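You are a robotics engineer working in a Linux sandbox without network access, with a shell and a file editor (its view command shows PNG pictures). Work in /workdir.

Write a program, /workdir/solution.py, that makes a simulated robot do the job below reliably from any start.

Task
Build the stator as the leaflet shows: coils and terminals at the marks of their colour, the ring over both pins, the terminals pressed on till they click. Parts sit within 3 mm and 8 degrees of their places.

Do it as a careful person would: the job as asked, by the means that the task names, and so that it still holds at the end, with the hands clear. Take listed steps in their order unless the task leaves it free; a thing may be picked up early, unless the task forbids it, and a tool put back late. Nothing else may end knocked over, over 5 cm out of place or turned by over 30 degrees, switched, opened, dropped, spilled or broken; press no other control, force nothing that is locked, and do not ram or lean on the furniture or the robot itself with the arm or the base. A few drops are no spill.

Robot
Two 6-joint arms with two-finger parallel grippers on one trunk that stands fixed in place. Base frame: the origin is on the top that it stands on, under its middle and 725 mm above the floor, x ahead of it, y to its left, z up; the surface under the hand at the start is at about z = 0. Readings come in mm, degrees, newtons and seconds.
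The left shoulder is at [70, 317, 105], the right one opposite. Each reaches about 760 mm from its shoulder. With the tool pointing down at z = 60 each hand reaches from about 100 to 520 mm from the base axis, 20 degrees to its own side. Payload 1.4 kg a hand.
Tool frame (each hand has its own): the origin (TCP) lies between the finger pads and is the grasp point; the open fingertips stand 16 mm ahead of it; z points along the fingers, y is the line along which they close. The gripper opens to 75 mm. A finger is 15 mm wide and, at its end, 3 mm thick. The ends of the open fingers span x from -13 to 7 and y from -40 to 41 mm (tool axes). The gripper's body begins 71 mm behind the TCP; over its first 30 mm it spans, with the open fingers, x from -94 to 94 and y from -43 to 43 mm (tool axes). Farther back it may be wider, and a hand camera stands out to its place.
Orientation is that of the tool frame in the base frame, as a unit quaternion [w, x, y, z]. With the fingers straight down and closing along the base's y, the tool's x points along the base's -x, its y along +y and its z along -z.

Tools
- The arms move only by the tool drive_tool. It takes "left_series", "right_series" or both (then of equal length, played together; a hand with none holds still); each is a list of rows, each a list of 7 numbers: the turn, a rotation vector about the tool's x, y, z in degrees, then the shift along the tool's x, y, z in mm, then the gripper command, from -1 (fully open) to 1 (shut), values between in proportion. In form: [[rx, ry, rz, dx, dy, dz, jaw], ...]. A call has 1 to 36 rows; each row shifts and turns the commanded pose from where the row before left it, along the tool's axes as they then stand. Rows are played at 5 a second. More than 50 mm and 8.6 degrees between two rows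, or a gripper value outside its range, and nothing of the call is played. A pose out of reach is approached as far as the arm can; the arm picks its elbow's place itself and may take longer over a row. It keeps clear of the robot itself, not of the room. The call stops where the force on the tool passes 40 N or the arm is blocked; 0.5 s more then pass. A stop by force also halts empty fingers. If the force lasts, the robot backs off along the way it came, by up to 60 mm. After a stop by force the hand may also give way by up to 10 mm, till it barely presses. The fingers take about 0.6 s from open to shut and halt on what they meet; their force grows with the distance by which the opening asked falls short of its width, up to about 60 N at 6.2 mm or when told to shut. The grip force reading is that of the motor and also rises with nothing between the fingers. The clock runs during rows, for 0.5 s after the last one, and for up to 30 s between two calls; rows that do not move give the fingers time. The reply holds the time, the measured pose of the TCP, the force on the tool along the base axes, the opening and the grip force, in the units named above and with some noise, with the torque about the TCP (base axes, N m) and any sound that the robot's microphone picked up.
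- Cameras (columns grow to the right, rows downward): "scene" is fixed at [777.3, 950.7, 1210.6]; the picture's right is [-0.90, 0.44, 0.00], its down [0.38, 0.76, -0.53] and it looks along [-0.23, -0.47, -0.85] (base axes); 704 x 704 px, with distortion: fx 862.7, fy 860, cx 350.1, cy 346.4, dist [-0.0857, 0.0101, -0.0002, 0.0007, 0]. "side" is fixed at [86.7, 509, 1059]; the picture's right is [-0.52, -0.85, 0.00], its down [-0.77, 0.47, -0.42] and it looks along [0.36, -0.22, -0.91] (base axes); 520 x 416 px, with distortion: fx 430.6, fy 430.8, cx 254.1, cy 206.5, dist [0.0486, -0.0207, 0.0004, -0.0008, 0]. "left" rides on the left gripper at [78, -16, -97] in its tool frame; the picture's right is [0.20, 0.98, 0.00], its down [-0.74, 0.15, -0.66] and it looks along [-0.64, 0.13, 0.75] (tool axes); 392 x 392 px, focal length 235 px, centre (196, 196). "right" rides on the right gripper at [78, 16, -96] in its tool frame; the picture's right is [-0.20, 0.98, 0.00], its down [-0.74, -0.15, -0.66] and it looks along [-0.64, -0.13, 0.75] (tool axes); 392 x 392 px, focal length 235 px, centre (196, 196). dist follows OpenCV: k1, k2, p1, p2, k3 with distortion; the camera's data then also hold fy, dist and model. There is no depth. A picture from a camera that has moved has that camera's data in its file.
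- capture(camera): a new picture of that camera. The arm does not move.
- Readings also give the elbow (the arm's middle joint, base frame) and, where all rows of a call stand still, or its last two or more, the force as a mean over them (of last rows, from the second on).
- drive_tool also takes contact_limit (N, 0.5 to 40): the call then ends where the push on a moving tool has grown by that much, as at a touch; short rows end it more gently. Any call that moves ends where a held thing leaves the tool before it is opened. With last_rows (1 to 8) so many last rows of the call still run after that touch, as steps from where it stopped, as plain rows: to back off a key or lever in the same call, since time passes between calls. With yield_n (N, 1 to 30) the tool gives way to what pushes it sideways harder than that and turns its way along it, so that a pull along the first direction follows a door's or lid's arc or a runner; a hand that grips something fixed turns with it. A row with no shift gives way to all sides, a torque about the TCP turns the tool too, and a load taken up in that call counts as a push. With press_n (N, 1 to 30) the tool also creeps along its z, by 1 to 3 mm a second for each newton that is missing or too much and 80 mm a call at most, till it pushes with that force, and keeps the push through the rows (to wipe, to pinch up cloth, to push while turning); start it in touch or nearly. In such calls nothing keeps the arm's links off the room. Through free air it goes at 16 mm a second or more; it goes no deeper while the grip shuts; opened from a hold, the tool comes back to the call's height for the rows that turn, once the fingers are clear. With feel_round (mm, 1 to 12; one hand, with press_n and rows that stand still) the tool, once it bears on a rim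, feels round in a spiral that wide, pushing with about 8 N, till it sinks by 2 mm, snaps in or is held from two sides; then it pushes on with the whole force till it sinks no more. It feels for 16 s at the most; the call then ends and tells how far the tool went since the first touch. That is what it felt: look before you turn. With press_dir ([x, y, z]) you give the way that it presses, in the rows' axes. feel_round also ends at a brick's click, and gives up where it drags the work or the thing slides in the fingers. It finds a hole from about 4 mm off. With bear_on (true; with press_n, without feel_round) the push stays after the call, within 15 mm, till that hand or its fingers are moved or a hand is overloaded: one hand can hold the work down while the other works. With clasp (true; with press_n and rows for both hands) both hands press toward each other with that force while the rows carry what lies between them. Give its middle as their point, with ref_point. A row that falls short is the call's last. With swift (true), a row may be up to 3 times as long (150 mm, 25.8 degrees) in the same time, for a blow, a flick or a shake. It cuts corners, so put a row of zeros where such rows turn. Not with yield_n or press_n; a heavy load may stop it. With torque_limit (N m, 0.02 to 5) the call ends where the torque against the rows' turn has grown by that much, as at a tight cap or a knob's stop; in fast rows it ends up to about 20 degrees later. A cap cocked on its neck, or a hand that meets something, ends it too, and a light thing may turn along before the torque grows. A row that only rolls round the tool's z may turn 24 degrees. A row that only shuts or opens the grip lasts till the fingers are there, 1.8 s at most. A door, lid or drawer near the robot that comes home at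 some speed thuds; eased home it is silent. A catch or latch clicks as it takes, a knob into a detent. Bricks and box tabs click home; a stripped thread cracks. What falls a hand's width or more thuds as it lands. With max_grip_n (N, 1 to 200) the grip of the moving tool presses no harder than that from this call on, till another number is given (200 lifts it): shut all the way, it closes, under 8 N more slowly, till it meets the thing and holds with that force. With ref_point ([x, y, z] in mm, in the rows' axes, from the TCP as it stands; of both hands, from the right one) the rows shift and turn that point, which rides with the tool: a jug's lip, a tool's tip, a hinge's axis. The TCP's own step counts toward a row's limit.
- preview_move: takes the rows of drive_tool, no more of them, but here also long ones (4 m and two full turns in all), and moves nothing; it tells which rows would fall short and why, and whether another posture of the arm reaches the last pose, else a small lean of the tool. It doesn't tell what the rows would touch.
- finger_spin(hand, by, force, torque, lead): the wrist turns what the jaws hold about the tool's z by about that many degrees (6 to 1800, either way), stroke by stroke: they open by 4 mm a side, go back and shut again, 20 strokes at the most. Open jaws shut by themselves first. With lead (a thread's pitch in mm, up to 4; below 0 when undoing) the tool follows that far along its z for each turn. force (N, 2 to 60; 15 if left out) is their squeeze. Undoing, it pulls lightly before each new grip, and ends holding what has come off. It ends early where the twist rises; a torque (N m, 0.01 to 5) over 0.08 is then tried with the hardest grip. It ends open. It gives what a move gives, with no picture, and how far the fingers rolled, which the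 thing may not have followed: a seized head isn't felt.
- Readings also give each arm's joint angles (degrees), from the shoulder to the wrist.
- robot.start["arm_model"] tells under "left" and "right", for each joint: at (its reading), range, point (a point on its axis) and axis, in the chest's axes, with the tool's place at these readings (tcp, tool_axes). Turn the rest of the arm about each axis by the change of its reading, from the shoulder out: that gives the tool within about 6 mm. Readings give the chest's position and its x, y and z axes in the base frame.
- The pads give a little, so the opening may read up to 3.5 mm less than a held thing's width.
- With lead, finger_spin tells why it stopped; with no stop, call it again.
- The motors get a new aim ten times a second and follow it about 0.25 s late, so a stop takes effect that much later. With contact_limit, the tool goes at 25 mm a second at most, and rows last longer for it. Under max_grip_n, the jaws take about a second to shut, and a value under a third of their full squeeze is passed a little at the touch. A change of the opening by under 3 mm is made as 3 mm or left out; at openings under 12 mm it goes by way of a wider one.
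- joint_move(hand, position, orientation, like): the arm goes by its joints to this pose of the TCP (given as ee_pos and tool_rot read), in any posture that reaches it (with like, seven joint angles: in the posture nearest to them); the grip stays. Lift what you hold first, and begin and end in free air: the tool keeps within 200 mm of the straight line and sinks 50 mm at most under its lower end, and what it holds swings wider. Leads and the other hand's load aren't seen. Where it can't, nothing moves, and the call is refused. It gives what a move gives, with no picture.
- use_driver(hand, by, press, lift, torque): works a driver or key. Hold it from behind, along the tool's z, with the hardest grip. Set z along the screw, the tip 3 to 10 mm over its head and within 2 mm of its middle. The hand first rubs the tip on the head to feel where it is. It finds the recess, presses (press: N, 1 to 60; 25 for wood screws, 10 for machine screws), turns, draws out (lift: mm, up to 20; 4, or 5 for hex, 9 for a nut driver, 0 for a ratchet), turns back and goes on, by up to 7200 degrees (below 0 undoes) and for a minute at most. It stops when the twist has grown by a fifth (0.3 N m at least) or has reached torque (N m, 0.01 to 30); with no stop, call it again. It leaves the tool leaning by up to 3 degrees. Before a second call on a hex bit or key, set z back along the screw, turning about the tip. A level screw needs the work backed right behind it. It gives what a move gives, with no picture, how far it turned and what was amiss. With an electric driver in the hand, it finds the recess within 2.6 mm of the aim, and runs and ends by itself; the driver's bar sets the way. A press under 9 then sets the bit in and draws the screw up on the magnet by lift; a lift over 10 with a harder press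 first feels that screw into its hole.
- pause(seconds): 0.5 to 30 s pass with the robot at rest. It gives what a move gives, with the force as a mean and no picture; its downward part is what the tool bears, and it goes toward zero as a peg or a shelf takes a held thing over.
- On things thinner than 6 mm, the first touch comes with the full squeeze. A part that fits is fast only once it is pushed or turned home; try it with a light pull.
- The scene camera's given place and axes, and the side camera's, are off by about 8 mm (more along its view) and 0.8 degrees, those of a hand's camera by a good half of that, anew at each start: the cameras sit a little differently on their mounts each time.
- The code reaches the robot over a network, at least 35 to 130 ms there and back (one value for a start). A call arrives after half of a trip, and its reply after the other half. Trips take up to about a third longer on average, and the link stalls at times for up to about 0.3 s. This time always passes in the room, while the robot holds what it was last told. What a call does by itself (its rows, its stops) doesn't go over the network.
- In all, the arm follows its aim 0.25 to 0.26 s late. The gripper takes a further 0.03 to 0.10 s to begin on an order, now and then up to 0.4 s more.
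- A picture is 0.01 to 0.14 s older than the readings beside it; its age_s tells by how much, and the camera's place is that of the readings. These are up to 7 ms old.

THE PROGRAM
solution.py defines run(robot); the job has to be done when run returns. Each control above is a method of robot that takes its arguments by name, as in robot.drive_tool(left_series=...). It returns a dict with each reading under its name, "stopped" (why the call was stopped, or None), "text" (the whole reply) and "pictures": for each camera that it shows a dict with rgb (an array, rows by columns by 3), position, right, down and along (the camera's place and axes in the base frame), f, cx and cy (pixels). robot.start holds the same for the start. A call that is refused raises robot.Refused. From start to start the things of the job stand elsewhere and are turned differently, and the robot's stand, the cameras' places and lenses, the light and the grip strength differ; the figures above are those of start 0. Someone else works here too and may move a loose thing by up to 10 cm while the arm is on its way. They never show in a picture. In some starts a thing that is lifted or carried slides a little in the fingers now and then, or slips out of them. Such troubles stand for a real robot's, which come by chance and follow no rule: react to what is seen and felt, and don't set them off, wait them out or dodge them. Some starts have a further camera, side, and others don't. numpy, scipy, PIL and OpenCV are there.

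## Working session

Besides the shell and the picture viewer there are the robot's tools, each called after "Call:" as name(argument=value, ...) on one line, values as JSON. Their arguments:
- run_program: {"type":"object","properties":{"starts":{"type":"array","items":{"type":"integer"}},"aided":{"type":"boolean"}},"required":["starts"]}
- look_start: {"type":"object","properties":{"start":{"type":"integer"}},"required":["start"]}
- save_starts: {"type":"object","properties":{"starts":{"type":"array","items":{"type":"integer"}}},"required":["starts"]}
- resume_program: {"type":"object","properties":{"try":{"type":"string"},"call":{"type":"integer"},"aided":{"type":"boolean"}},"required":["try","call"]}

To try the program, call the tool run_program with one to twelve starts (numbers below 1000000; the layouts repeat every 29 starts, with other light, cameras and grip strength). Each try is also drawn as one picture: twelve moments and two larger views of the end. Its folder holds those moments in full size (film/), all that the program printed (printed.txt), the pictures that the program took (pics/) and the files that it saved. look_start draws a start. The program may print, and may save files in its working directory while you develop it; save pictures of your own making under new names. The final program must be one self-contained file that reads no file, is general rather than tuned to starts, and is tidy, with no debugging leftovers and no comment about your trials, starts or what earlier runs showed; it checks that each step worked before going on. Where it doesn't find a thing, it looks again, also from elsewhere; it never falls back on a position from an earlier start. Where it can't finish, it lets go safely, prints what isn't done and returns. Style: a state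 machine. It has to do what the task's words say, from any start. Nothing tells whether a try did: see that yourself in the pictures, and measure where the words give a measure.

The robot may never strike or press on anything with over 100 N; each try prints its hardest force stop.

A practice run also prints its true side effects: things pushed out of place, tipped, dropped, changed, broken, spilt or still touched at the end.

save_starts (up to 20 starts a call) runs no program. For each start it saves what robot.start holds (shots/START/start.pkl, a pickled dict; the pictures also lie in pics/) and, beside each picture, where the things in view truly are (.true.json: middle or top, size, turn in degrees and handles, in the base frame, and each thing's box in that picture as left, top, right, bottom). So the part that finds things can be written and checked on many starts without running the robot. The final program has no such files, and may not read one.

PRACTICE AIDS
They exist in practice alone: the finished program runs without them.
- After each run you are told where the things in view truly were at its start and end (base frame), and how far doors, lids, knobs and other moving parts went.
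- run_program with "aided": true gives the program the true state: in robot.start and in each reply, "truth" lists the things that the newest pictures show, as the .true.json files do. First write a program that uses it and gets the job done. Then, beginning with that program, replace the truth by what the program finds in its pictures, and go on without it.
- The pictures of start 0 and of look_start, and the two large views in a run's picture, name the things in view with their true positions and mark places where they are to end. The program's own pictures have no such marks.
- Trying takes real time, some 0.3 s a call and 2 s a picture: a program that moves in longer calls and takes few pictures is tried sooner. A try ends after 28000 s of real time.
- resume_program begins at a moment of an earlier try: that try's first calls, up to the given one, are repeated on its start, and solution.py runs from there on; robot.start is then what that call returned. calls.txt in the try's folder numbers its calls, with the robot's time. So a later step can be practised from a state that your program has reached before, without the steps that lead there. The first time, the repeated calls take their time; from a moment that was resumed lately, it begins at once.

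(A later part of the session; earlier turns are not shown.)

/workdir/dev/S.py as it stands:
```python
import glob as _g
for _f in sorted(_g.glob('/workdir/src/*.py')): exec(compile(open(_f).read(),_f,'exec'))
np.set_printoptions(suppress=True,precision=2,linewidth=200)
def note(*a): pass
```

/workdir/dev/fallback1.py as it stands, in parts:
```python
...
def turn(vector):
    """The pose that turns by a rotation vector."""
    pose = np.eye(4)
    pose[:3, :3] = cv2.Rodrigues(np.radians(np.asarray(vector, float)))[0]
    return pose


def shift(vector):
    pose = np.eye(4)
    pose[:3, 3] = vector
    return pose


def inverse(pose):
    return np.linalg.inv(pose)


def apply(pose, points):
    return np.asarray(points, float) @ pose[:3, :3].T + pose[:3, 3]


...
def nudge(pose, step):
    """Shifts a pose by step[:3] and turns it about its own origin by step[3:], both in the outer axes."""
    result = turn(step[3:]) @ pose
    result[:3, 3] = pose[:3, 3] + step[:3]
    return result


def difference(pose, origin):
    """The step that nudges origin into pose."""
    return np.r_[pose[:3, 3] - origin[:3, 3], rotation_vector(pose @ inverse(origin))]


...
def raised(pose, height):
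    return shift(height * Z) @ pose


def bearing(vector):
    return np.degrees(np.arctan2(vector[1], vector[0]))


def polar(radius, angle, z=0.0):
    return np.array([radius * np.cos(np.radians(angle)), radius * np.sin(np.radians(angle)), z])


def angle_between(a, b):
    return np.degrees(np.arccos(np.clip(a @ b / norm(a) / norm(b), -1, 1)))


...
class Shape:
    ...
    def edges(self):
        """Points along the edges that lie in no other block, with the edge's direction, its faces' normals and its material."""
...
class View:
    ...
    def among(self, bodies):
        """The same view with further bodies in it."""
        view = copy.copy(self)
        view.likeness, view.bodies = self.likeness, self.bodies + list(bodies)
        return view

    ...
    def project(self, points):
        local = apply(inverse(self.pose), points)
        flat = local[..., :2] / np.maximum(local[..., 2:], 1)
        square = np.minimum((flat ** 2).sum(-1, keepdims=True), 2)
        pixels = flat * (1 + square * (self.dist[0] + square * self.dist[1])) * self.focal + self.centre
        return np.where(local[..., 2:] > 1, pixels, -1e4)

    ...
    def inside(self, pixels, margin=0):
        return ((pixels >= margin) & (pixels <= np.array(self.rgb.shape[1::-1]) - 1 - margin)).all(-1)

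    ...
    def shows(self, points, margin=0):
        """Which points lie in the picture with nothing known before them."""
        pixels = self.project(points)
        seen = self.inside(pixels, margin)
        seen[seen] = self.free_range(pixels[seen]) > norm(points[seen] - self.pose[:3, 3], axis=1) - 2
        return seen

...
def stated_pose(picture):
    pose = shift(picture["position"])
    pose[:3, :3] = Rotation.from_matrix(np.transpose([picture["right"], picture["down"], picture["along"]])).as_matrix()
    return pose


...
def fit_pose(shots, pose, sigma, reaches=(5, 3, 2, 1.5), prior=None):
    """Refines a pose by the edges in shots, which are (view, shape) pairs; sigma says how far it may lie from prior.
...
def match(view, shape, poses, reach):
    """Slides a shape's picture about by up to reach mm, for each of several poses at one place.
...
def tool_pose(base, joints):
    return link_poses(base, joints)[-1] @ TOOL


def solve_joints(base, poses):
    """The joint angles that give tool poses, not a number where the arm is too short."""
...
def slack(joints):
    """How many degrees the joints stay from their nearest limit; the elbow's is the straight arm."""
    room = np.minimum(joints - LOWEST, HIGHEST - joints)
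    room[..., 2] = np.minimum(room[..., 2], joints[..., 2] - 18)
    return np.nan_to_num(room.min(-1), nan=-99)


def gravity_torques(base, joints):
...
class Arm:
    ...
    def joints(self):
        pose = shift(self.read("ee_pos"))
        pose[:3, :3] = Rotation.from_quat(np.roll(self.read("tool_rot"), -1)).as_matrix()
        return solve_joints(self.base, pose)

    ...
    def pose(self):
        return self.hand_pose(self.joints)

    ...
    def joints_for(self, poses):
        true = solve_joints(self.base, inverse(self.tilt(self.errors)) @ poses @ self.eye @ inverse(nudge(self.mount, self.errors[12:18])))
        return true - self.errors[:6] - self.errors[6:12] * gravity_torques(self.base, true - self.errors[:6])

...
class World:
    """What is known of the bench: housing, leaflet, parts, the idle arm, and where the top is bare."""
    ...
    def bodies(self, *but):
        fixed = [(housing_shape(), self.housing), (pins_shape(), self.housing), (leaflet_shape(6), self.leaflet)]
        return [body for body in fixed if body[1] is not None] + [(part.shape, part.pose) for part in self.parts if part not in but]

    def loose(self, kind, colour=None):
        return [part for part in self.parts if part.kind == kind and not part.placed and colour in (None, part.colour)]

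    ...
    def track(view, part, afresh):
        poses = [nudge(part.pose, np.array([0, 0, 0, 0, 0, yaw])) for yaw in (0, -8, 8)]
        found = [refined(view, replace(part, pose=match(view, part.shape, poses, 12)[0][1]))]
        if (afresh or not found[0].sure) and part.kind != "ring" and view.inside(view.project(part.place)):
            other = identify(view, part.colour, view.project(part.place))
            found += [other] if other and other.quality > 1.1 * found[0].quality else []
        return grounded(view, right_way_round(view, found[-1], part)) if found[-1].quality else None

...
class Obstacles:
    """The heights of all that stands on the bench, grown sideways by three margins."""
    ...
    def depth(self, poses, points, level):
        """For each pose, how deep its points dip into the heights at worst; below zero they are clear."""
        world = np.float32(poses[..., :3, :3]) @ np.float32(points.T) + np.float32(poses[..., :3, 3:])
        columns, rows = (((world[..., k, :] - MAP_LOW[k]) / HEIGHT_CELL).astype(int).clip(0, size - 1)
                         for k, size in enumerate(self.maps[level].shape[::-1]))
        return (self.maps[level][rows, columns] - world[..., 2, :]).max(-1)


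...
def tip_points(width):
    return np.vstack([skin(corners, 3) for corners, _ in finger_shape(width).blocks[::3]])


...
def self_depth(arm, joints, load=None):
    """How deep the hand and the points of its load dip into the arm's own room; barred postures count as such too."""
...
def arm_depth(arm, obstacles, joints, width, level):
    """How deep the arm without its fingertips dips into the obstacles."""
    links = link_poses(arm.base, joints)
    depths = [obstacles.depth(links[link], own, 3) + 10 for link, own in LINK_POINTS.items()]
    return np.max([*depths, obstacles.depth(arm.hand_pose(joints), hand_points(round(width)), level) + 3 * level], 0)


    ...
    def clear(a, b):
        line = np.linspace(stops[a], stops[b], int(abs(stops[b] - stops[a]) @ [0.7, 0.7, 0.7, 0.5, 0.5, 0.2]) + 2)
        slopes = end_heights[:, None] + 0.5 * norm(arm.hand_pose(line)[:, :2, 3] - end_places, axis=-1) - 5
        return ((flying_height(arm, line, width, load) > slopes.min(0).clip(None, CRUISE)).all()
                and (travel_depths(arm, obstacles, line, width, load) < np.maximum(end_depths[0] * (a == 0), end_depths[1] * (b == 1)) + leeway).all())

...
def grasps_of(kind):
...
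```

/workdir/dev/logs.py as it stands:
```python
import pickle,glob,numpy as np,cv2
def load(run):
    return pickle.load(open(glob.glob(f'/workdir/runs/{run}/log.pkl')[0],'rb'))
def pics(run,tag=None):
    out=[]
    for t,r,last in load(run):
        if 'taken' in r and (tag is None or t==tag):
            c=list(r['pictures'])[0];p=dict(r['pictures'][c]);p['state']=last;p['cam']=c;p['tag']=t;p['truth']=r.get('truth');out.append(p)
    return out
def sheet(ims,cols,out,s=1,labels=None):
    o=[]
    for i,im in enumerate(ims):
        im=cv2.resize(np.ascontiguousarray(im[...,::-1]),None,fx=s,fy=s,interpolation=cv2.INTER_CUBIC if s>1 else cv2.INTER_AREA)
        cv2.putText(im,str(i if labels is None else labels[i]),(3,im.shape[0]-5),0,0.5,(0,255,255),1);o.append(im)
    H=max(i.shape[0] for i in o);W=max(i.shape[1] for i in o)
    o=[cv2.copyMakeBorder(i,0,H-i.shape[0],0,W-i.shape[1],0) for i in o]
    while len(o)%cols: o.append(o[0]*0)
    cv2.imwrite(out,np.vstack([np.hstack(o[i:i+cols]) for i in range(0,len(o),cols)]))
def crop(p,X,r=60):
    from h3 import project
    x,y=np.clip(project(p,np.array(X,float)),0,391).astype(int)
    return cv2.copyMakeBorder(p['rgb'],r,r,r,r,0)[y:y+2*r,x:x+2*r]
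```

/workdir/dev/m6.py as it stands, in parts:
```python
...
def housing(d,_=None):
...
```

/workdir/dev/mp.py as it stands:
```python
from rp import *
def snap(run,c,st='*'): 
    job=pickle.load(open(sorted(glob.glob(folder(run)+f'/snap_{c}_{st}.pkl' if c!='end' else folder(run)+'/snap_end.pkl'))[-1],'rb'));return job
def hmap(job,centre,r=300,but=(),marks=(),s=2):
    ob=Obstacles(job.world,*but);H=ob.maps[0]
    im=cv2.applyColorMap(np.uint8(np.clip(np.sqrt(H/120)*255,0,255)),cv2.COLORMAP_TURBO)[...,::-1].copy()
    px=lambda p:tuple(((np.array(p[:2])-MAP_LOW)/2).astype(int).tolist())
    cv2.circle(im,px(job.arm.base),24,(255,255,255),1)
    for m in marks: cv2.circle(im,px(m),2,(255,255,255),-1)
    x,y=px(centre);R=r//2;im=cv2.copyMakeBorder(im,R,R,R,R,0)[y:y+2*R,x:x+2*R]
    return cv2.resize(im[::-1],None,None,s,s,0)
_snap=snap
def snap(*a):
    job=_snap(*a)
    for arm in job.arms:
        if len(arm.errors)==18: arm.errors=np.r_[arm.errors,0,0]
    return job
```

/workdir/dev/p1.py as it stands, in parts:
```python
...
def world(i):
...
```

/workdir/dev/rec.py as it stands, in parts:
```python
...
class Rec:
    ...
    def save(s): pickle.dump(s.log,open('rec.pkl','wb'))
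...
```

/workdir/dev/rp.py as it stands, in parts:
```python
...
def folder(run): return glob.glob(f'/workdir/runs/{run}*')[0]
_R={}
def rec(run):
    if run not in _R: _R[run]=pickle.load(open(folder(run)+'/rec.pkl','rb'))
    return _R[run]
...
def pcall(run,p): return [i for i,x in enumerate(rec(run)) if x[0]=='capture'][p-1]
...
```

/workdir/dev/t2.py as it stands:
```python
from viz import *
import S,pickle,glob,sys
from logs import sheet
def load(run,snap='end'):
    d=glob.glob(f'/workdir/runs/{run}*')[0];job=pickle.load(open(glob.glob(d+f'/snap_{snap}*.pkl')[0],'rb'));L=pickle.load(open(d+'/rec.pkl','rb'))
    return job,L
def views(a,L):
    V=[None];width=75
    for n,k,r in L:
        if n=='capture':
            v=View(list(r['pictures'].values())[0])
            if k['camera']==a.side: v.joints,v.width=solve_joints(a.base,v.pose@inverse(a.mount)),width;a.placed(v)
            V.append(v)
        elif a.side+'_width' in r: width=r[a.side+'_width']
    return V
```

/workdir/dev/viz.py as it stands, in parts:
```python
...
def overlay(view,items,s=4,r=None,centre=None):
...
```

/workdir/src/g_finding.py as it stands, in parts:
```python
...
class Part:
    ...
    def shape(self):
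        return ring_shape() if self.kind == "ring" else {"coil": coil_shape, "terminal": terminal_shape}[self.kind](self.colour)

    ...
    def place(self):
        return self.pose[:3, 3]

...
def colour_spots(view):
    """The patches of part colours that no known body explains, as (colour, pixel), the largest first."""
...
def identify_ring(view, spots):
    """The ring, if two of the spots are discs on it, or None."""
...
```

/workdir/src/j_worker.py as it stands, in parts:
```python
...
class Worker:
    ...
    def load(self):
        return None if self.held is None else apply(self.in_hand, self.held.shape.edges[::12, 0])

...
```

View /workdir/v/a.png

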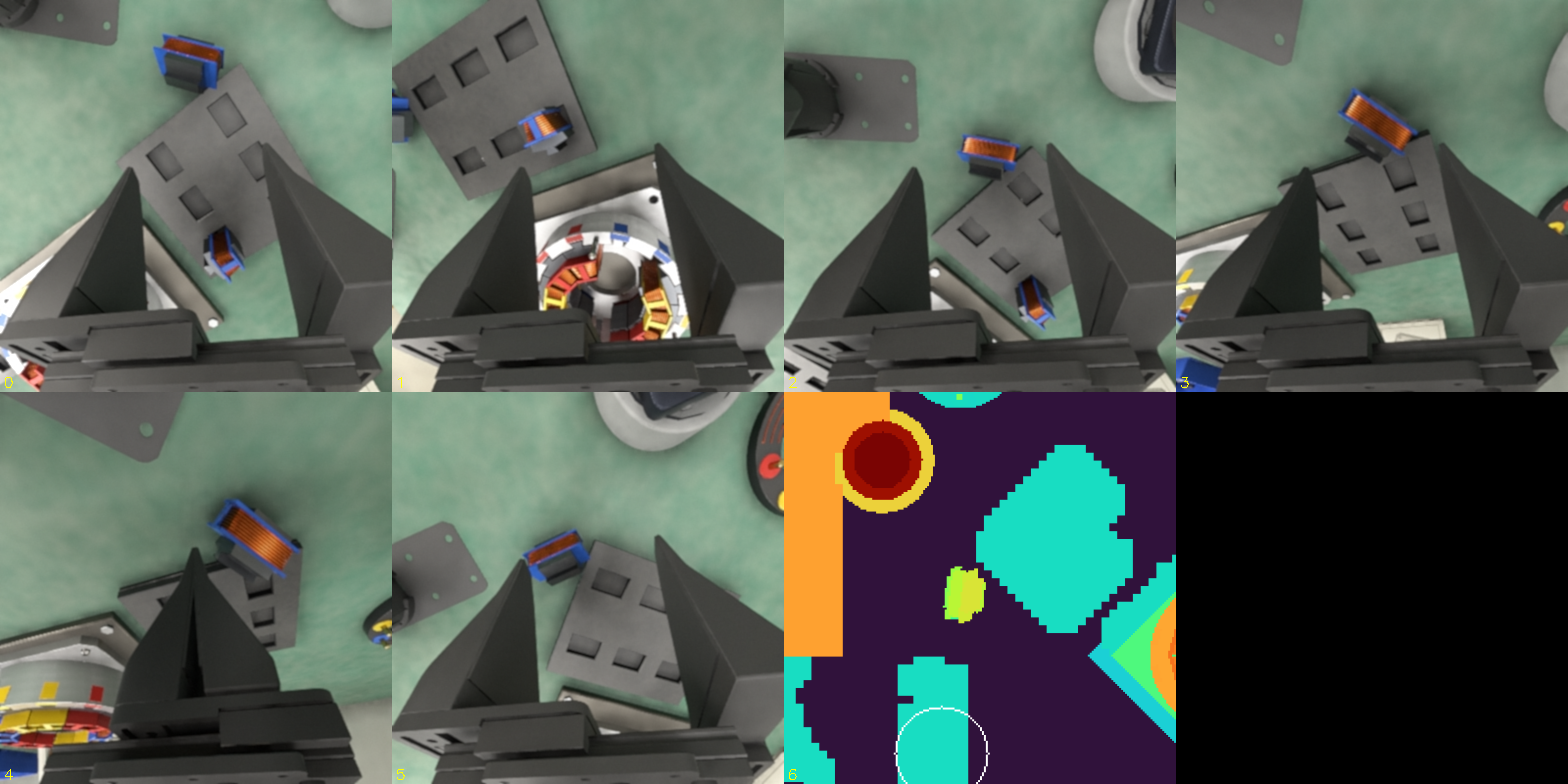

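```bash
cd /workdir/dev; ./lg 027_start1 585 601 'settle' | cut -c1-150; ./lg 027_start21 860 960 'settle|survey' | cut -c1-150;  cat > t4.py <<'E'
from mp import *
def why(job,part):
    arm=job.arm;ob=Obstacles(job.world,part);G=grasps_of(part.kind);H=part.pose@np.array([g.pose for g in G]);print(part,part.place.round(),part.pose[:3,:3].T.round(2).tolist())
    for i,(g,h) in enumerate(zip(G,H)):
        lean=angle_between(h[:3,2],-Z)
        if lean>60 or abs(h[2,1])>.6: continue
        j=arm.joints_for(h);j2=arm.joints_for(raised(h,HOVER));w=round(g.width+14)
        if slack(j)>-5: print(i,g.width,'lean %.0f close %.2f slack %.0f %.0f self %.0f tips %.0f arm %.0f'%(lean,h[2,1],slack(j),slack(j2),self_depth(arm,j),ob.depth(h,tip_points(w),0),arm_depth(arm,ob,j,w,1)),j.round())
if __name__=='__main__':
  for c in (556,'end'):
    job=snap('027_start5',c);why(job,job.world.loose('coil')[0])
E
python3 t4.py; cp t4.py why.py
```

```text
[587 740s p109] drag ring [722.7 484.2  -2. ] [-120.    -1.1    0. ] [698.  482.5  14.6] [ 13.6  63.8  43.1  33.   -3.9 -93. ]
[594 747s p109] STOPPED row 2 (left hand) [2.4 0.7 0.7]
[594 747s p109]   down True [ 1.  -0.3 23.   0.2 -0.1 -0.2]
[596 748s p109] STOPPED row 2 (left hand) [-0.9 -1.  -0.7]
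[596 748s p109]   down True [-0.3  0.8 17.2  0.1  0.2 -0.1]
[598 750s p109]   down False [ 0.3 -1.2  0.4 -0.1 -0.1 -0.2]
[600 756s p109]   raked [-109.6   -1.5    9.6    0.8   -2.3   -0.1] [ 2.6 -0.1  1.3]
[863 1156s p177] STATE fetch
[863 1156s p177] take blue coil [260.4 390.9  23.9] [ 0. -0.  1.] -79.94 50.11 0.00 grasp 13 0 0.57 [ -0.8   8.7  17.5  37.6 -29.5 -78.9]
[867 1162s p178] take blue coil [260.8 390.9  26. ] [-0.  0.  1.] -80.38 131.49 0.00 grasp 13 0 -1.00 [ 0.2 -0.2  2.1  0.5 -0.6 -0.4]
[871 1167s p178]   lower [0.3 0.6 1.5] [ 0.1 -1.5  1.9]
[872 1168s p178]   lower [0.6 0.3 0.1] [-0.3  0.1  0.8]
[873 1169s p178] shut 18.00 56.8 [1.1 0.3 1.6]
[876 1171s p179] hold 151.83 [-0.1  0.   0.2 -0.1 -0.5 -0.2] 18.00
[876 1171s p179] in hand [ 0.4  0.  -0.5 -0.1 -0.5 -0.2]
[876 1171s p179] STATE insert_coil
[880 1176s p180] hold 96.37 [ 0.   0.   0.   0.3  0.1 -0.2] 18.00
[880 1176s p180] housing [-0.2  0.  -0.5  0.2 -0.1 -0.1]
[886 1183s p181] hold 77.03 [-0.1 -0.1  0.4  0.1  0.4  0. ] 18.00
[886 1183s p181] housing [ 0.5  0.5  0.1  0.1 -0.1  0.1]
[887 1186s p181] lined up [ 0.3 -0.5 33.9 -0.2 -0.3 -0.2]
[889 1188s p181] in [-0.2 -0.   7.6  0.3 -0.1  0.2]
[892 1191s p181] STATE check_seat
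[893 1191s p182] MEASURE blue coil [-0.1  0.2 -1.  -0.5  0.1 -0.5] [62, 61, 11, 0, 0, 0]
[893 1191s p182] STATE check_coils
[900 1200s p184] MEASURE yellow coil [ 0.2 -0.1 -0.1 -0.1 -0.3  0.1] [81, 56, 0, 0, 0, 0, 100, 120, 114, 16, 0, 0]
[900 1200s p184] MEASURE red coil [ 0.  -0.  -0.8  0.1  0.2 -0. ] [63, 65, 0, 0, 0, 0, 125, 91, 69, 26, 0, 0]
[900 1200s p184] MEASURE yellow coil [-0.6  0.3 -0.1  0.8 -0.3  0.3] [110, 82, 22, 0, 0, 0, 36, 37, 0, 0, 0, 0]
[900 1200s p184] MEASURE blue coil [-0.6 -0.2  1.3 -0.1 -0.1  0.4] [27, 31, 0, 0, 0, 0, 63, 59, 33, 0, 0, 0]
[900 1200s p184] MEASURE red coil [-0.4 -0.3 -0.2 -0.1 -0.3  0.8] [164, 164, 0, 0, 0, 0, 53, 46, 0, 0, 0, 0]
[900 1200s p184] MEASURE red coil [ 0.4  0.1 -0.4 -0.8 -0.8 -0.2] [49, 0, 0, 0, 0, 0, 122, 117, 96, 0, 0, 0]
[900 1200s p184] MEASURE red coil [-0.7  0.2 -0.3  0.2 -0.2  0.1] [159, 157, 0, 0, 0, 0, 57, 0, 0, 0, 0, 0]
[900 1200s p184] MEASURE blue coil [-0.5 -0.   0.2  0.   0.1  0.1] [97, 82, 12, 0, 0, 0, 68, 49, 26, 0, 0, 0]
[900 1200s p184] MEASURE yellow coil [-0.4 -0.8 -0.2 -1.8  0.2 -1. ] [101, 60, 0, 0, 0, 0, 55, 55, 0, 0, 0, 0]
[900 1200s p184] MEASURE yellow coil [ 0.4 -0.4 -0.2 -0.2 -0.2  0.2] [75, 75, 0, 0, 0, 0, 193, 194, 192, 78, 12, 0]
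[900 1200s p184] MEASURE blue coil [-0.  -0.5 -0.5  0.2 -0.1 -0.3] [47, 0, 0, 0, 0, 0, 83, 68, 41, 0, 0, 0]
[900 1200s p184] MEASURE blue coil [ 0.2 -0.1 -0.   0.2 -0.2 -0.7] [113, 111, 0, 0, 0, 0, 87, 75, 39, 0, 0, 0]
[900 1200s p184] STATE fetch
[903 1212s p185] PRINT Trouble: the ring isn't where it was.
[903 1212s p185] STATE recover
[904 1215s p185] STATE search
[937 1274s p197] STOPPED a posture is barred [ 1.2 -1.6  1.2]
[938 1274s p197] STOPPED a posture is barred [ 1.2 -1.6  1.2]
[947 1300s p200] STATE fetch
[950 1303s p201] PRINT Trouble: the ring isn't where it was.
[950 1303s p201] STATE recover
[951 1306s p201] STATE search
blue coil [  85. -137.   19.] [[0.91, -0.18, 0.36], [-0.39, -0.14, 0.91], [-0.11, -0.97, -0.2]]
1 18.6 lean 47 close -0.36 slack 12 19 self 7 tips 1 arm 4 [129. -51. 163.  46. -44. -36.]
3 18.6 lean 55 close -0.36 slack 5 5 self 17 tips 1 arm 26 [143. -57. 167.  51. -55. -48.]
45 35 lean 38 close -0.36 slack 13 7 self -60 tips -2 arm 804 [ 89.  25. 113.  75. -12. -21.]
47 35 lean 27 close -0.36 slack 23 15 self -58 tips -3 arm 772 [ 92.  12. 122.  65. -15. -21.]
49 35 lean 21 close -0.36 slack 32 24 self -42 tips -4 arm 729 [ 97.  -3. 132.  56. -19. -22.]
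51 35 lean 24 close -0.36 slack 33 32 self -12 tips -3 arm -23 [102. -18. 142.  48. -24. -22.]
53 35 lean 34 close -0.36 slack 23 29 self 9 tips -2 arm -20 [109. -34. 152.  41. -31. -23.]
55 35 lean 47 close -0.36 slack 13 20 self 13 tips -2 arm -1 [120. -51. 162.  39. -40. -25.]
57 35 lean 60 close -0.36 slack 5 12 self 25 tips -2 arm 31 [136. -69. 170.  43. -55. -32.]
111 18.6 lean 51 close -0.36 slack -1 -6 self -80 tips -7 arm 681 [ 86.  43.  95.  89.  -8. -22.]
113 18.6 lean 38 close -0.36 slack 10 3 self -83 tips -9 arm 784 [ 89.  30. 105.  78. -12. -22.]
blue coil [ 54. -99.  13.] [[0.97, 0.09, 0.23], [-0.23, -0.04, 0.97], [0.1, -0.99, -0.01]]
1 18.6 lean 33 close -0.23 slack 18 25 self 17 tips -1 arm -19 [109. -41. 157.  31. -18.  -7.]
3 18.6 lean 43 close -0.23 slack 11 18 self 25 tips -0 arm -3 [112. -55. 164.  28. -21.  -6.]
5 18.6 lean 52 close -0.23 slack 4 11 self 36 tips -0 arm 19 [115. -73. 171.  30. -23.  -5.]
45 35 lean 46 close -0.23 slack 3 -2 self -72 tips 0 arm 919 [ 97.  41.  96.  85.  -8. -12.]
47 35 lean 32 close -0.23 slack 15 9 self -75 tips -0 arm 891 [ 99.  27. 106.  73. -10. -11.]
49 35 lean 19 close -0.23 slack 27 20 self -68 tips -1 arm 863 [100.  13. 118.  61. -12.  -9.]
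51 35 lean 13 close -0.23 slack 39 31 self -48 tips -2 arm 838 [102.  -2. 130.  49. -13.  -8.]
53 35 lean 21 close -0.23 slack 33 39 self -17 tips -1 arm 27 [104. -18. 142.  37. -15.  -6.]
55 35 lean 33 close -0.23 slack 20 27 self 7 tips -0 arm -18 [106. -35. 155.  27. -17.  -4.]
57 35 lean 47 close -0.23 slack 8 15 self 36 tips 0 arm 7 [108. -56. 167.  20. -18.  -1.]
113 18.6 lean 46 close -0.23 slack -1 -6 self -75 tips 44 arm 917 [ 98.  46.  86.  89.  -8. -12.]
```

```bash
cd /workdir/dev; cat > t4.py <<'E'
from mp import *
run='027_start21';ims=[]
for c,p in ((900,185),(947,201)):
    job=snap(run,c,'fetch');v=views(job.arm,rec(run)[:pcall(run,p)+1])[p];part=job.world.loose('ring')[0];print(part.place,part.quality,part.detail,v.pose[:3,3])
    own=v.among(job.world.bodies(part));print(own.shows(apply(part.pose,part.shape.edges[::8,0]),4).mean(),World.track(own,part,True))
    ims.append(overlay(v,[(part.shape,part.pose)],2))
save(ims)
E
python3 t4.py;  ./lg 027_start21 951 1100 'settle|STATE|hold|lower' | cut -c1-150 | head -40; ./lg 027_start21 1250 1275 'settle|STATE|hold|lower' | cut -c1-150
```

```text
[699.22 477.2   -0.06] 392.9308278496879 0.8674381551650748 [580.56 464.84 228.96]
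1.0 None
[699.24 479.22  -0.02] 524.1171878552375 0.8360774813818193 [580.93 468.88 222.88]
1.0 None
[956 1308s p204] survey [820. 476.   0.] 16 14
[959 1313s p205] survey [644. 420.   0.] 17 15
[959 1313s p205] survey [-12. 100.   0.] 17 15
[962 1324s p206] survey [ 204. -356.    0.] 17 16
[965 1333s p207] survey [620. 580.   0.] 17 16
[968 1336s p208] survey [724. 364.   0.] 17 16
[971 1342s p209] survey [ -4. 100.   0.] 17 16
[974 1347s p210] survey [ 444. -228.    0.] 17 16
[979 1358s p211] survey [-84. 396.   0.] 17 16
[982 1365s p212] survey [356.  68.   0.] 18 16
[985 1370s p213] survey [ 316. -332.    0.] 18 16
[988 1374s p214] survey [556. 164.   0.] 18 16
[991 1379s p215] survey [  20. -172.    0.] 18 16
[994 1388s p216] survey [292. 700.   0.] 18 16
[997 1392s p217] drag ring [703.4 478.7   0.1] [-116.2   30.     0. ] [681.  481.1  15.9] [ 13.5  72.6  21.4  53.2  -5.3 -95. ]
[1000 1399s p218] drag ring [713.5 478.7   0.1] [-116.1   30.5    0. ] [690.2 481.1  15.3] [ 13.5  67.4  33.7  42.   -5.8 -94.8]
[1006 1404s p218] STOPPED row 2 (left hand) [-3.1  0.5 -0.2]
[1006 1404s p218]   down True [ 0.1  1.7 21.9  0.1 -0.1 -0.1]
[1008 1405s p218] STOPPED row 3 (left hand) [ 7.8  1.8 -0.3]
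[1008 1405s p218]   down True [ 0.6 -0.   8.9  0.1  0.3 -0.2]
[1010 1407s p218]   down False [-0.5  0.4 -0.9  0.3 -0.1  0. ]
[1012 1412s p218]   raked [-102.1   29.2    8.2    0.7   -3.5   -1. ] [5.2 1.3 1.7]
[1024 1420s p222] survey [588. 508.   0.] 20 15
[1027 1426s p223] survey [724. 492.   0.] 17 15
[1030 1434s p224] survey [ 324. -340.    0.] 17 15
[1030 1434s p224] survey [-12. 100.   0.] 17 15
[1033 1444s p225] survey [540. 636.   0.] 17 15
[1036 1447s p226] survey [556. 372.   0.] 18 16
[1039 1452s p227] survey [ 340. -356.    0.] 18 16
[1039 1452s p227] survey [ -4. 100.   0.] 18 16
[1042 1463s p228] survey [668. 620.   0.] 18 16
[1045 1469s p229] survey [ 188. -116.    0.] 18 16
[1048 1476s p230] survey [188. 492.   0.] 18 16
[1048 1476s p230] survey [-196. -220.    0.] 18 16
[1051 1486s p231] survey [556. -36.   0.] 18 16
[1054 1488s p232] survey [788. 148.   0.] 18 16
[1054 1488s p232] take ring [627.2 501.8   0. ] [-0.  0.  1.] -106.51 244.21 0.00 grasp 133 None 5.29 [ 10.4 318.1 -91.6   6.9  23.   25.6]
[1057 1492s p233] take ring [639.  503.2  -0. ] [ 0. -0.  1.] -106.69 99.17 0.00 grasp 122 None 7.50 [ 12.1  13.9  -0.5 -14.8 -92.9 138.3]
[1060 1499s p234] take ring [628.8 503.6  -0.1] [-0. -0.  1.] -106.45 377.65 0.00 grasp 122 None 5.87 [-10.2   0.2  -0.2   0.1  -0.1   0.2]
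[1067 1508s p234] shut 22.20 57.2 [-1.   0.  -0.2]
[1250 1745s p265] in hand [-1.2 -0.2  0.2 -0.   0.2 -0. ]
[1257 1756s p266] STOPPED row 5 (left hand) [-1.  -1.   0.1]
[1257 1756s p266]   down True [-0.  -0.1  3.3  0.1  0.  -0.1]
[1258 1758s p266]   down False [ 0.1  0.1  2.   0.2 -0.1 -0. ]
[1263 1762s p267] PRINT Trouble: the blue terminal isn't where it was.
[1271 1768s p270] survey [260. 388.   0.] 17 16
[1275 1780s p271] survey [ 348. -364.    0.] 17 16
```

View /workdir/v/a.png

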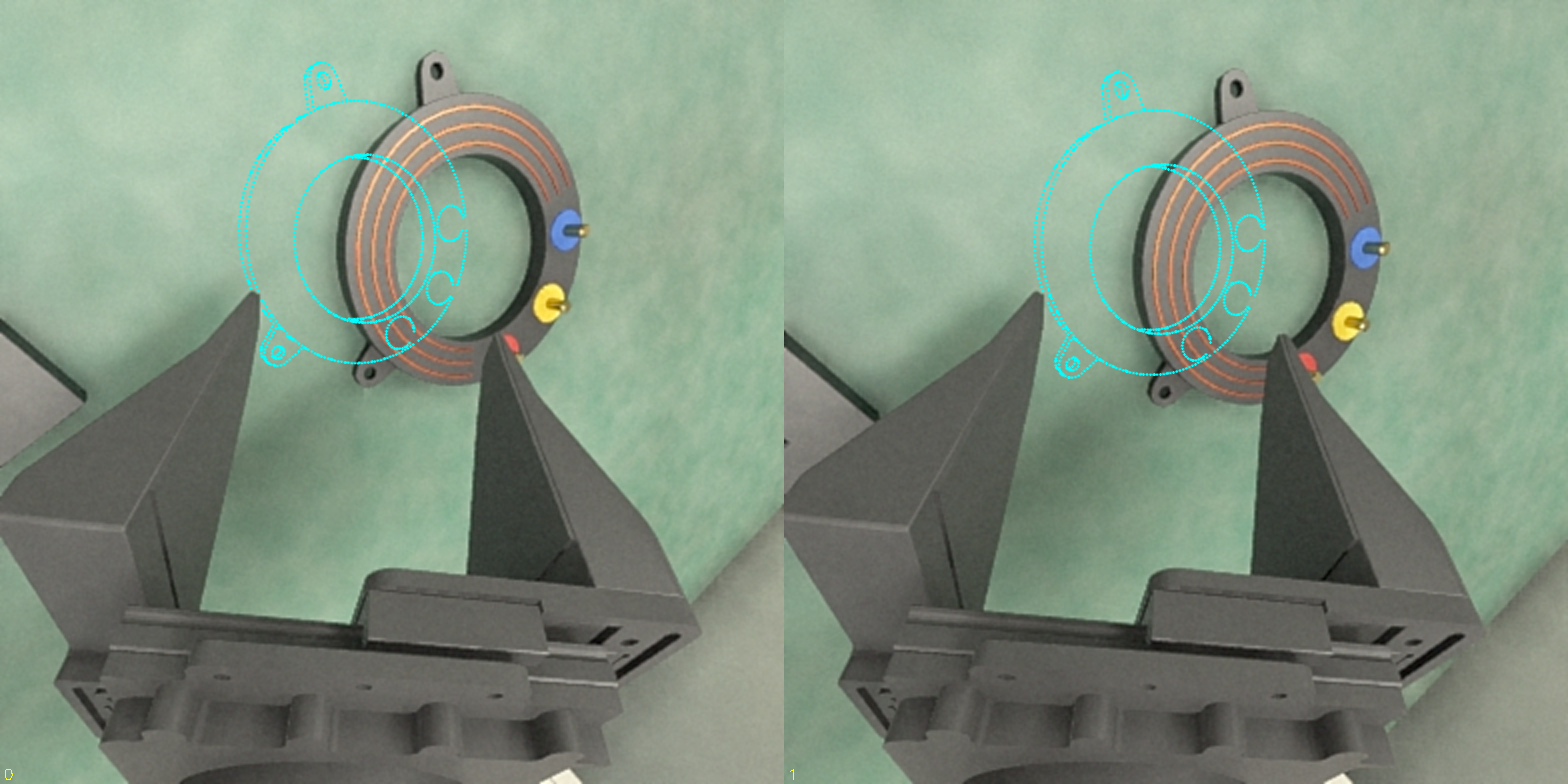

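```bash
cd /workdir/dev; cat > t4.py <<'E'
from mp import *
run='027_start21';L=rec(run);job=snap(run,'end');arm=job.arm;V=views(arm,L);print(arm.errors.round(2))
for p in (184,185,186,187,200,201,204,205,217,218,232,233,234):
    c=pcall(run,p);r=[x[2] for x in L[:c] if 'left_ee_pos' in x[2]][-1];pic=L[c][2]['pictures'].get('left')
    if pic is None: continue
    v=V[p];own=v;found=identify_ring(own,colour_spots(own))
    print(p,v.joints.round(1),r['left_joint angles'],gravity_torques(arm.base,v.joints).round(2)[1:5],None if found is None else found.place.round())
E
python3 t4.py
```

```text
[ 0.   -0.45  0.93  1.79  1.35 -2.52  0.    0.07  0.04  0.41  0.68  0.    0.44  4.11 -7.3   0.05 -0.18  0.03 -0.02 -0.79]
184 [-26.1  12.1  89.6  76.1  -1.6 -64.7] [26.2, 12.2, 0.0, 89.6, 76.1, 88.5, -64.5] [ 6.9   5.1   0.04 -0.02] None
185 [  2.9  62.6  23.4  63.1  24.  -90.9] [-2.9, 63.0, 0.0, 22.7, 63.3, 114.2, -90.9] [13.13  5.54  0.71 -0.19] None
200 [-38.2  29.8  74.5  48.   24.7 -88.5] [38.2, 30.1, 0.0, 74.1, 48.1, 114.9, -88.5] [ 9.96  5.71  0.64 -0.21] None
201 [  3.3  63.5  23.   63.4  24.3 -91.1] [-3.3, 64.6, 0.0, 21.4, 64.0, 114.5, -91.1] [13.19  5.53  0.69 -0.2 ] None
204 [  13.1   57.2   42.6   35.1   -1.2 -102.7] [-13.0, 58.8, 0.0, 41.3, 35.4, 88.9, -102.6] [13.27  6.08  1.03 -0.02] None
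205 [ -2.6  33.5  70.2  49.3  24.8 -89.2] [2.7, 33.7, 0.0, 70.1, 49.1, 114.9, -89.3] [10.42  5.7   0.63 -0.21] [700. 478.  -1.]
217 [ 17.8  57.9  30.5  59.5  -2.4 104.9] [-17.8, 57.7, 0.0, 31.1, 59.0, 87.5, 104.8] [12.9   5.66  0.77  0.05] [703. 478.   1.]
218 [ 13.7  69.7  24.4  54.6  -5.3 -95.1] [-13.6, 69.8, 0.0, 24.1, 54.7, 84.8, -95.1] [13.76  5.75  0.75  0.01] [712. 479.   2.]
232 [-25.9  34.5  67.6  50.3  24.6 -89.1] [25.9, 34.6, 0.0, 67.4, 50.3, 114.8, -89.1] [10.55  5.71  0.64 -0.2 ] None
233 [  9.1  67.2  28.4  77.9  26.2 -99.9] [-9.0, 67.1, 0.0, 28.3, 77.6, 116.3, -99.8] [13.06  5.18  0.16 -0.24] [635. 504.   5.]
234 [15.  59.9 36.1 57.5 32.4 52.9] [-15.1, 59.8, 0.0, 36.3, 57.3, 122.3, 52.7] [13.01  5.62  0.6  -0.21] [629. 504.  -0.]
```

```bash
cd /workdir/dev; cat >> t4.py <<'E'
job=snap(run,947,'fetch');part=job.world.loose('ring')[0]
for p in (185,201):
    v=V[p];c=pcall(run,p);pic=L[c][2]['pictures']['left'];print(difference(v.pose,stated_pose(pic)).round(1),pic.get('age_s'))
    pose=match(v,part.shape,[part.pose],80)[0][1];pose,share,ln=fit_pose([(v,part.shape)],pose,[30,30,30,20,20,20],(10,8,6,4,3,2,1.5));print(difference(pose,part.pose).round(1),share)
    cam=part.pose@inverse(pose)@v.pose;print(difference(cam,v.pose).round(1),(solve_joints(arm.base,cam@inverse(arm.mount))-solve_joints(arm.base,v.pose@inverse(arm.mount))).round(1))
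    for i in range(c-3,c+2):
        r=L[i][2];print(i,L[i][0],len(L[i][1].get('left_series',[])),r.get('time_s'),r.get('left_joint angles'),r.get('left_ee_pos'),r.get('left_ft_force'))
    print(np.round(L[c-1][1]['left_series'][-4:],1))
E
python3 t4.py | tail -n +15
```

```text
[-51.2 -78.4 -29.8  15.2   0.6   8.6] [-8.4  nan  nan  nan 20.9 11.4]
900 capture 0 None None None None
901 preview_move 12 None None None None
902 drive_tool 12 1212.0 [-2.9, 63.0, 0.0, 22.7, 63.3, 114.2, -90.9] [656.4, 438.2, 125.3] [-5.6, -0.1, -0.6]
903 capture 0 None None None None
904 drive_tool 1 1214.8 [-2.9, 65.2, 0.0, 23.1, 64.0, 114.2, -90.9] [653.5, 438.4, 99.7] [-3.1, -0.7, -1.4]
[[-1.7  3.3 -0.7 26.4 15.7 19.  -0.9]
 [-1.5  3.4 -0.7 27.  11.6 20.3 -0.9]
 [-1.2  3.6 -0.7 27.2  7.5 21.3 -0.9]
 [ 0.   0.   0.   0.  -0.  -0.  -0.9]]
[ 0.3 -2.1  9.   1.7  4.2 -1.5] 0.037
[ 62.6  -4.3  15.7 -13.3  -0.  -11.9] 0.1698756822947411
[-52.5 -79.5 -26.8  13.3   0.   11.9] [-8.2  nan  nan  nan 20.  16.7]
947 capture 0 None None None None
948 preview_move 12 None None None None
949 drive_tool 12 1302.9 [-3.3, 64.6, 0.0, 21.4, 64.0, 114.5, -91.1] [655.6, 443.1, 116.4] [-4.7, 0.3, 0.5]
950 capture 0 None None None None
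951 drive_tool 1 1305.8 [-3.3, 66.2, 0.0, 24.6, 65.7, 114.5, -91.1] [643.5, 443.0, 79.1] [-14.7, 0.1, -5.0]
[[ 1.3  1.7 -2.9 33.4 -4.1 19.5 -0.9]
 [ 1.3  1.7 -2.8 33.8 -5.3 19.6 -0.9]
 [ 1.3  1.7 -2.8 34.1 -6.4 19.7 -0.9]
 [ 0.   0.  -0.   0.  -0.  -0.  -0.9]]
```

```bash
cd /workdir/dev; cat > t4.py <<'E'
from mp import *
run='027_start21';L=rec(run);job=snap(run,947,'fetch');arm=job.arm;V=views(arm,L[:pcall(run,201)+1]);part=job.world.loose('ring')[0]
v=V[201];px=np.array([[1236-784,90],[1163-784,392],[1365-784,246],[1349-784,321],[1308-784,363]])/2
P=np.array([polar(71.5,-135,5.7),polar(71.5,-15,5.7),polar(51,130,12),polar(51,90,12),polar(51,50,12)])
r=least_squares(lambda x:(v.project(apply(nudge(part.pose,x),P))-px).ravel(),np.zeros(6));pose=nudge(part.pose,r.x);print(r.x.round(1),r.fun.round(1))
pose,share,ln=fit_pose([(v,part.shape)],pose,[30,30,30,20,20,20],(4,3,2,1.5));print(difference(pose,part.pose).round(1),share)
cam=part.pose@inverse(pose)@v.pose;print(difference(cam,v.pose).round(1),v.pose[:3,3],(solve_joints(arm.base,cam@inverse(arm.mount))-solve_joints(arm.base,v.pose@inverse(arm.mount))).round(1))
print(job.world.leaflet[:3,3],bearing(job.world.leaflet[:3,0]),job.world.housing[:3,3])
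rows=np.array(L[949][1]['left_series']);Pp=[tool_pose(arm.base,arm.aim)]
for r in rows: Pp.append(Pp[-1]@shift(r[3:6])@turn(r[:3]))
print(solve_joints(arm.base,np.array(Pp)).round(1));print(Pp[-1][:3,3]);print(L[949][2]['text'][-400:]);print(L[948][2]['text'][:400])
E
python3 t4.py
```

```text
[29.5  0.8 49.4 -2.9 -7.7 -1.3] [-0.8 -0.5  2.2 -1.4  0.4 -0.2  0.6 -0.9 -2.4  3.3]
[28.4 -0.  49.4  0.5 -6.2 -0.1] 0.7140453116879258
[ -8.9   1.3 -34.6  -0.5   6.2   0.1] [580.93 468.88 222.88] [ 0.2  nan  nan  nan -0.2  0. ]
[591.68 118.51   0.  ] 140.0 [356.75 202.95   0.  ]
[[-38.3  30.5  74.4  48.   25.  -88.6]
 [-34.6  33.6  69.6  49.5  24.9 -88.8]
 [-30.8  36.8  64.8  51.   24.9 -89. ]
 [-27.   40.   60.   52.6  24.9 -89.3]
 [-23.2  43.2  55.1  54.1  24.8 -89.5]
 [-19.4  46.3  50.3  55.6  24.8 -89.7]
 [-15.7  49.5  45.5  57.1  24.7 -89.9]
 [-11.9  52.7  40.7  58.7  24.7 -90.2]
 [ -8.1  55.9  35.9  60.2  24.7 -90.4]
 [ -4.3  59.   31.1  61.7  24.6 -90.6]
 [ -0.6  62.2  26.3  63.2  24.6 -90.8]
 [  3.2  65.4  21.5  64.7  24.6 -91. ]
 [  3.2  65.4  21.5  64.7  24.6 -91. ]]
[653.33 442.67 106.27]
031, 0.422, 0.906, -0.015]
right_ft_force: [0.4, -0.1, 0.1]
right_moment: [0.04, -0.01, -0.04]
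right_width: 75.0
right_grasp_force: 0.1
right_joint angles: [-50.1, -13.9, 0.0, 106.3, 83.6, 90.1, -0.2]
right_elbow: [31.9, -267.0, 361.0]
left joints allow a turn about the tool's z of: [20.0, 0.0]
chest position: [0.1, 0.1, 104.8]
chest axes: [[1.0, 0.0001, 0.0], [-0.0001, 1.0, 0.0], [0.0, 0.0, 1.0]]
every row is in reach
```

```bash
cd /workdir/dev; cat > t4.py <<'E'
from mp import *
run='027_start21';L=rec(run);job=snap(run,947,'fetch');arm=job.arm;V=views(arm,L[:pcall(run,219)+1]);part=job.world.loose('ring')[0]
for p in range(185,219):
    if p not in V: continue
    v=V[p]
    if not v.inside(v.project(part.place),30): continue
    best=(0,None)
    for dz in (0,25,50,-25):
        pose=match(v,part.shape,[raised(part.pose,dz)],70)[0][1];pose,share,ln=fit_pose([(v,part.shape)],pose,[30,30,30,20,20,20],(10,8,6,4,3,2,1.5))
        if share>best[0]: best=share,pose
    cam=part.pose@inverse(best[1])@v.pose;c=pcall(run,p);r=[x[2] for x in L[:c] if 'left_ee_pos' in x[2]][-1]
    print(p,v.joints.round(1),r['left_joint angles'][1:5],r['left_ft_force'],round(best[0],2),difference(cam,v.pose).round(1))
for i in range(995,1013):
    r=L[i][2]
    if 'time_s' in r: print(i,L[i][0],len(L[i][1].get('left_series',[])),r.get('time_s'),r.get('left_joint angles'),r.get('left_ee_pos'),r.get('left_ft_force'))
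E
python3 t4.py
```

```text
996 drive_tool 16 1392.0 [-17.8, 57.7, 0.0, 31.1, 59.0, 87.5, 104.8] [668.8, 443.0, 116.0] [2.1, 0.7, 0.3]
999 drive_tool 28 1398.8 [-13.6, 69.8, 0.0, 24.1, 54.7, 84.8, -95.1] [681.7, 480.1, 33.2] [-12.8, -2.9, -3.8]
1002 drive_tool 2 1400.4 [-13.7, 68.9, 0.0, 26.2, 48.7, 84.4, -95.0] [697.8, 483.1, 43.8] [5.9, 2.2, -0.1]
1004 drive_tool 9 1402.9 [-13.7, 69.3, 0.0, 25.6, 48.4, 84.1, -95.1] [700.0, 482.7, 44.2] [-2.6, -0.7, -0.3]
1006 drive_tool 8 1404.0 [-13.6, 68.8, 0.0, 26.2, 48.1, 84.2, -95.0] [700.3, 482.3, 46.8] [-3.1, 0.5, -0.2]
1008 drive_tool 8 1405.2 [-13.5, 68.8, 0.0, 28.8, 45.8, 84.2, -95.0] [701.0, 480.7, 33.8] [7.8, 1.8, -0.3]
1010 drive_tool 4 1406.7 [-13.5, 67.0, 0.0, 34.9, 41.2, 84.4, -95.0] [700.2, 481.2, 24.1] [0.8, 0.5, 1.7]
1012 drive_tool 24 1412.2 [-20.2, 38.4, 0.0, 87.6, 14.5, 79.5, -101.1] [599.9, 511.9, 32.2] [5.2, 1.3, 1.7]
```

```bash
cd /workdir/dev; sed -i 's/if p not in V: continue/if V[p] is None or not hasattr(V[p],"joints"): continue/' t4.py; python3 t4.py | grep -v drive_tool; cat > t5.py <<'E'
from rp import *
# readings just after a drive against those of the following capture, by elbow angle
import collections
out=[]
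for run in ('027_start21','027_start1','027_start5','027_start7'):
    L=rec(run);job=pickle.load(open(folder(run)+'/snap_end.pkl','rb'));arm=job.arm;s=arm.side
    for i,(n,k,r) in enumerate(L):
        if n=='capture' and s in r['pictures'] and L[i-1][0]=='drive_tool':
            a=np.array(L[i-1][2][s+'_ee_pos']);P=stated_pose(r['pictures'][s])@inverse(arm.mount);j=solve_joints(arm.base,P)
            out.append((j[2],norm(P[:3,3]-a),norm(L[i-1][2][s+'_ft_force'])))
    import rp;rp._R.clear()
out=np.array(out)
for a,b in ((0,26),(26,32),(32,40),(40,50),(50,70),(70,100),(100,180)):
    k=(out[:,0]>=a)&(out[:,0]<b)
    if k.any(): print(a,b,k.sum(),np.percentile(out[k,1],[50,90,100]).round(1),np.percentile(out[k,2],[50,90,100]).round(1))
E
python3 t5.py
```

```text
185 [  2.9  62.6  23.4  63.1  24.  -90.9] [63.0, 0.0, 22.7, 63.3] [-5.6, -0.1, -0.6] 0.72 [ -7.7   0.7 -34.7  -0.5   6.2   0.1]
189 [ 26.   60.8  31.6  43.4 -29.2  96.9] [60.9, 0.0, 31.6, 43.2] [-1.3, -0.4, -0.2] 0.6 [-4.1  1.2  0.1 -0.  -0.3 -0. ]
190 [ 33.5  52.3  35.3  65.3 -27.3  93.7] [52.1, 0.0, 35.7, 64.9] [-2.0, -1.8, -1.8] 0.67 [-2.  -0.4 -0.3  0.1 -0.2  0.2]
192 [ 27.7  36.8  75.5  25.4 -31.   94.8] [36.8, 0.0, 75.5, 25.2] [2.1, 1.4, 0.2] 0.67 [ 0.3  0.2  0.8 -0.   0.1 -0. ]
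0 26 4 [0.7 1.6 2. ] [ 5.4 11.3 13.7]
26 32 9 [1.  2.7 3.2] [2.9 5.7 6.3]
32 40 15 [0.8 1.2 1.3] [6.3 8.2 9. ]
40 50 24 [0.7 1.4 8.6] [ 2.7  8.5 11.7]
50 70 73 [0.8 1.4 2.3] [2.  5.4 7.2]
70 100 314 [0.6 1.1 2.8] [1.7 3.7 6.7]
100 180 367 [0.6 1.1 1.6] [1.3 2.5 4.9]Traceback (most recent call last):
    m, n = a.shape[-2:]
    ^^^^
ValueError: not enough values to unpack (expected 2, got 0)

During handling of the above exception, another exception occurred:

Traceback (most recent call last):
  File "/workdir/dev/t4.py", line 11, in <module>
    cam=part.pose@inverse(best[1])@v.pose;c=pcall(run,p);r=[x[2] for x in L[:c] if 'left_ee_pos' in x[2]][-1]
                  ~~~~~~~^^^^^^^^^
  File "/workdir/src/a_geometry.py", line 39, in inverse
    return np.linalg.inv(pose)
           ~~~~~~~~~~~~~^^^^^^
numpy.linalg.LinAlgError: 0-dimensional array given. Array must be at least two-dimensional
```

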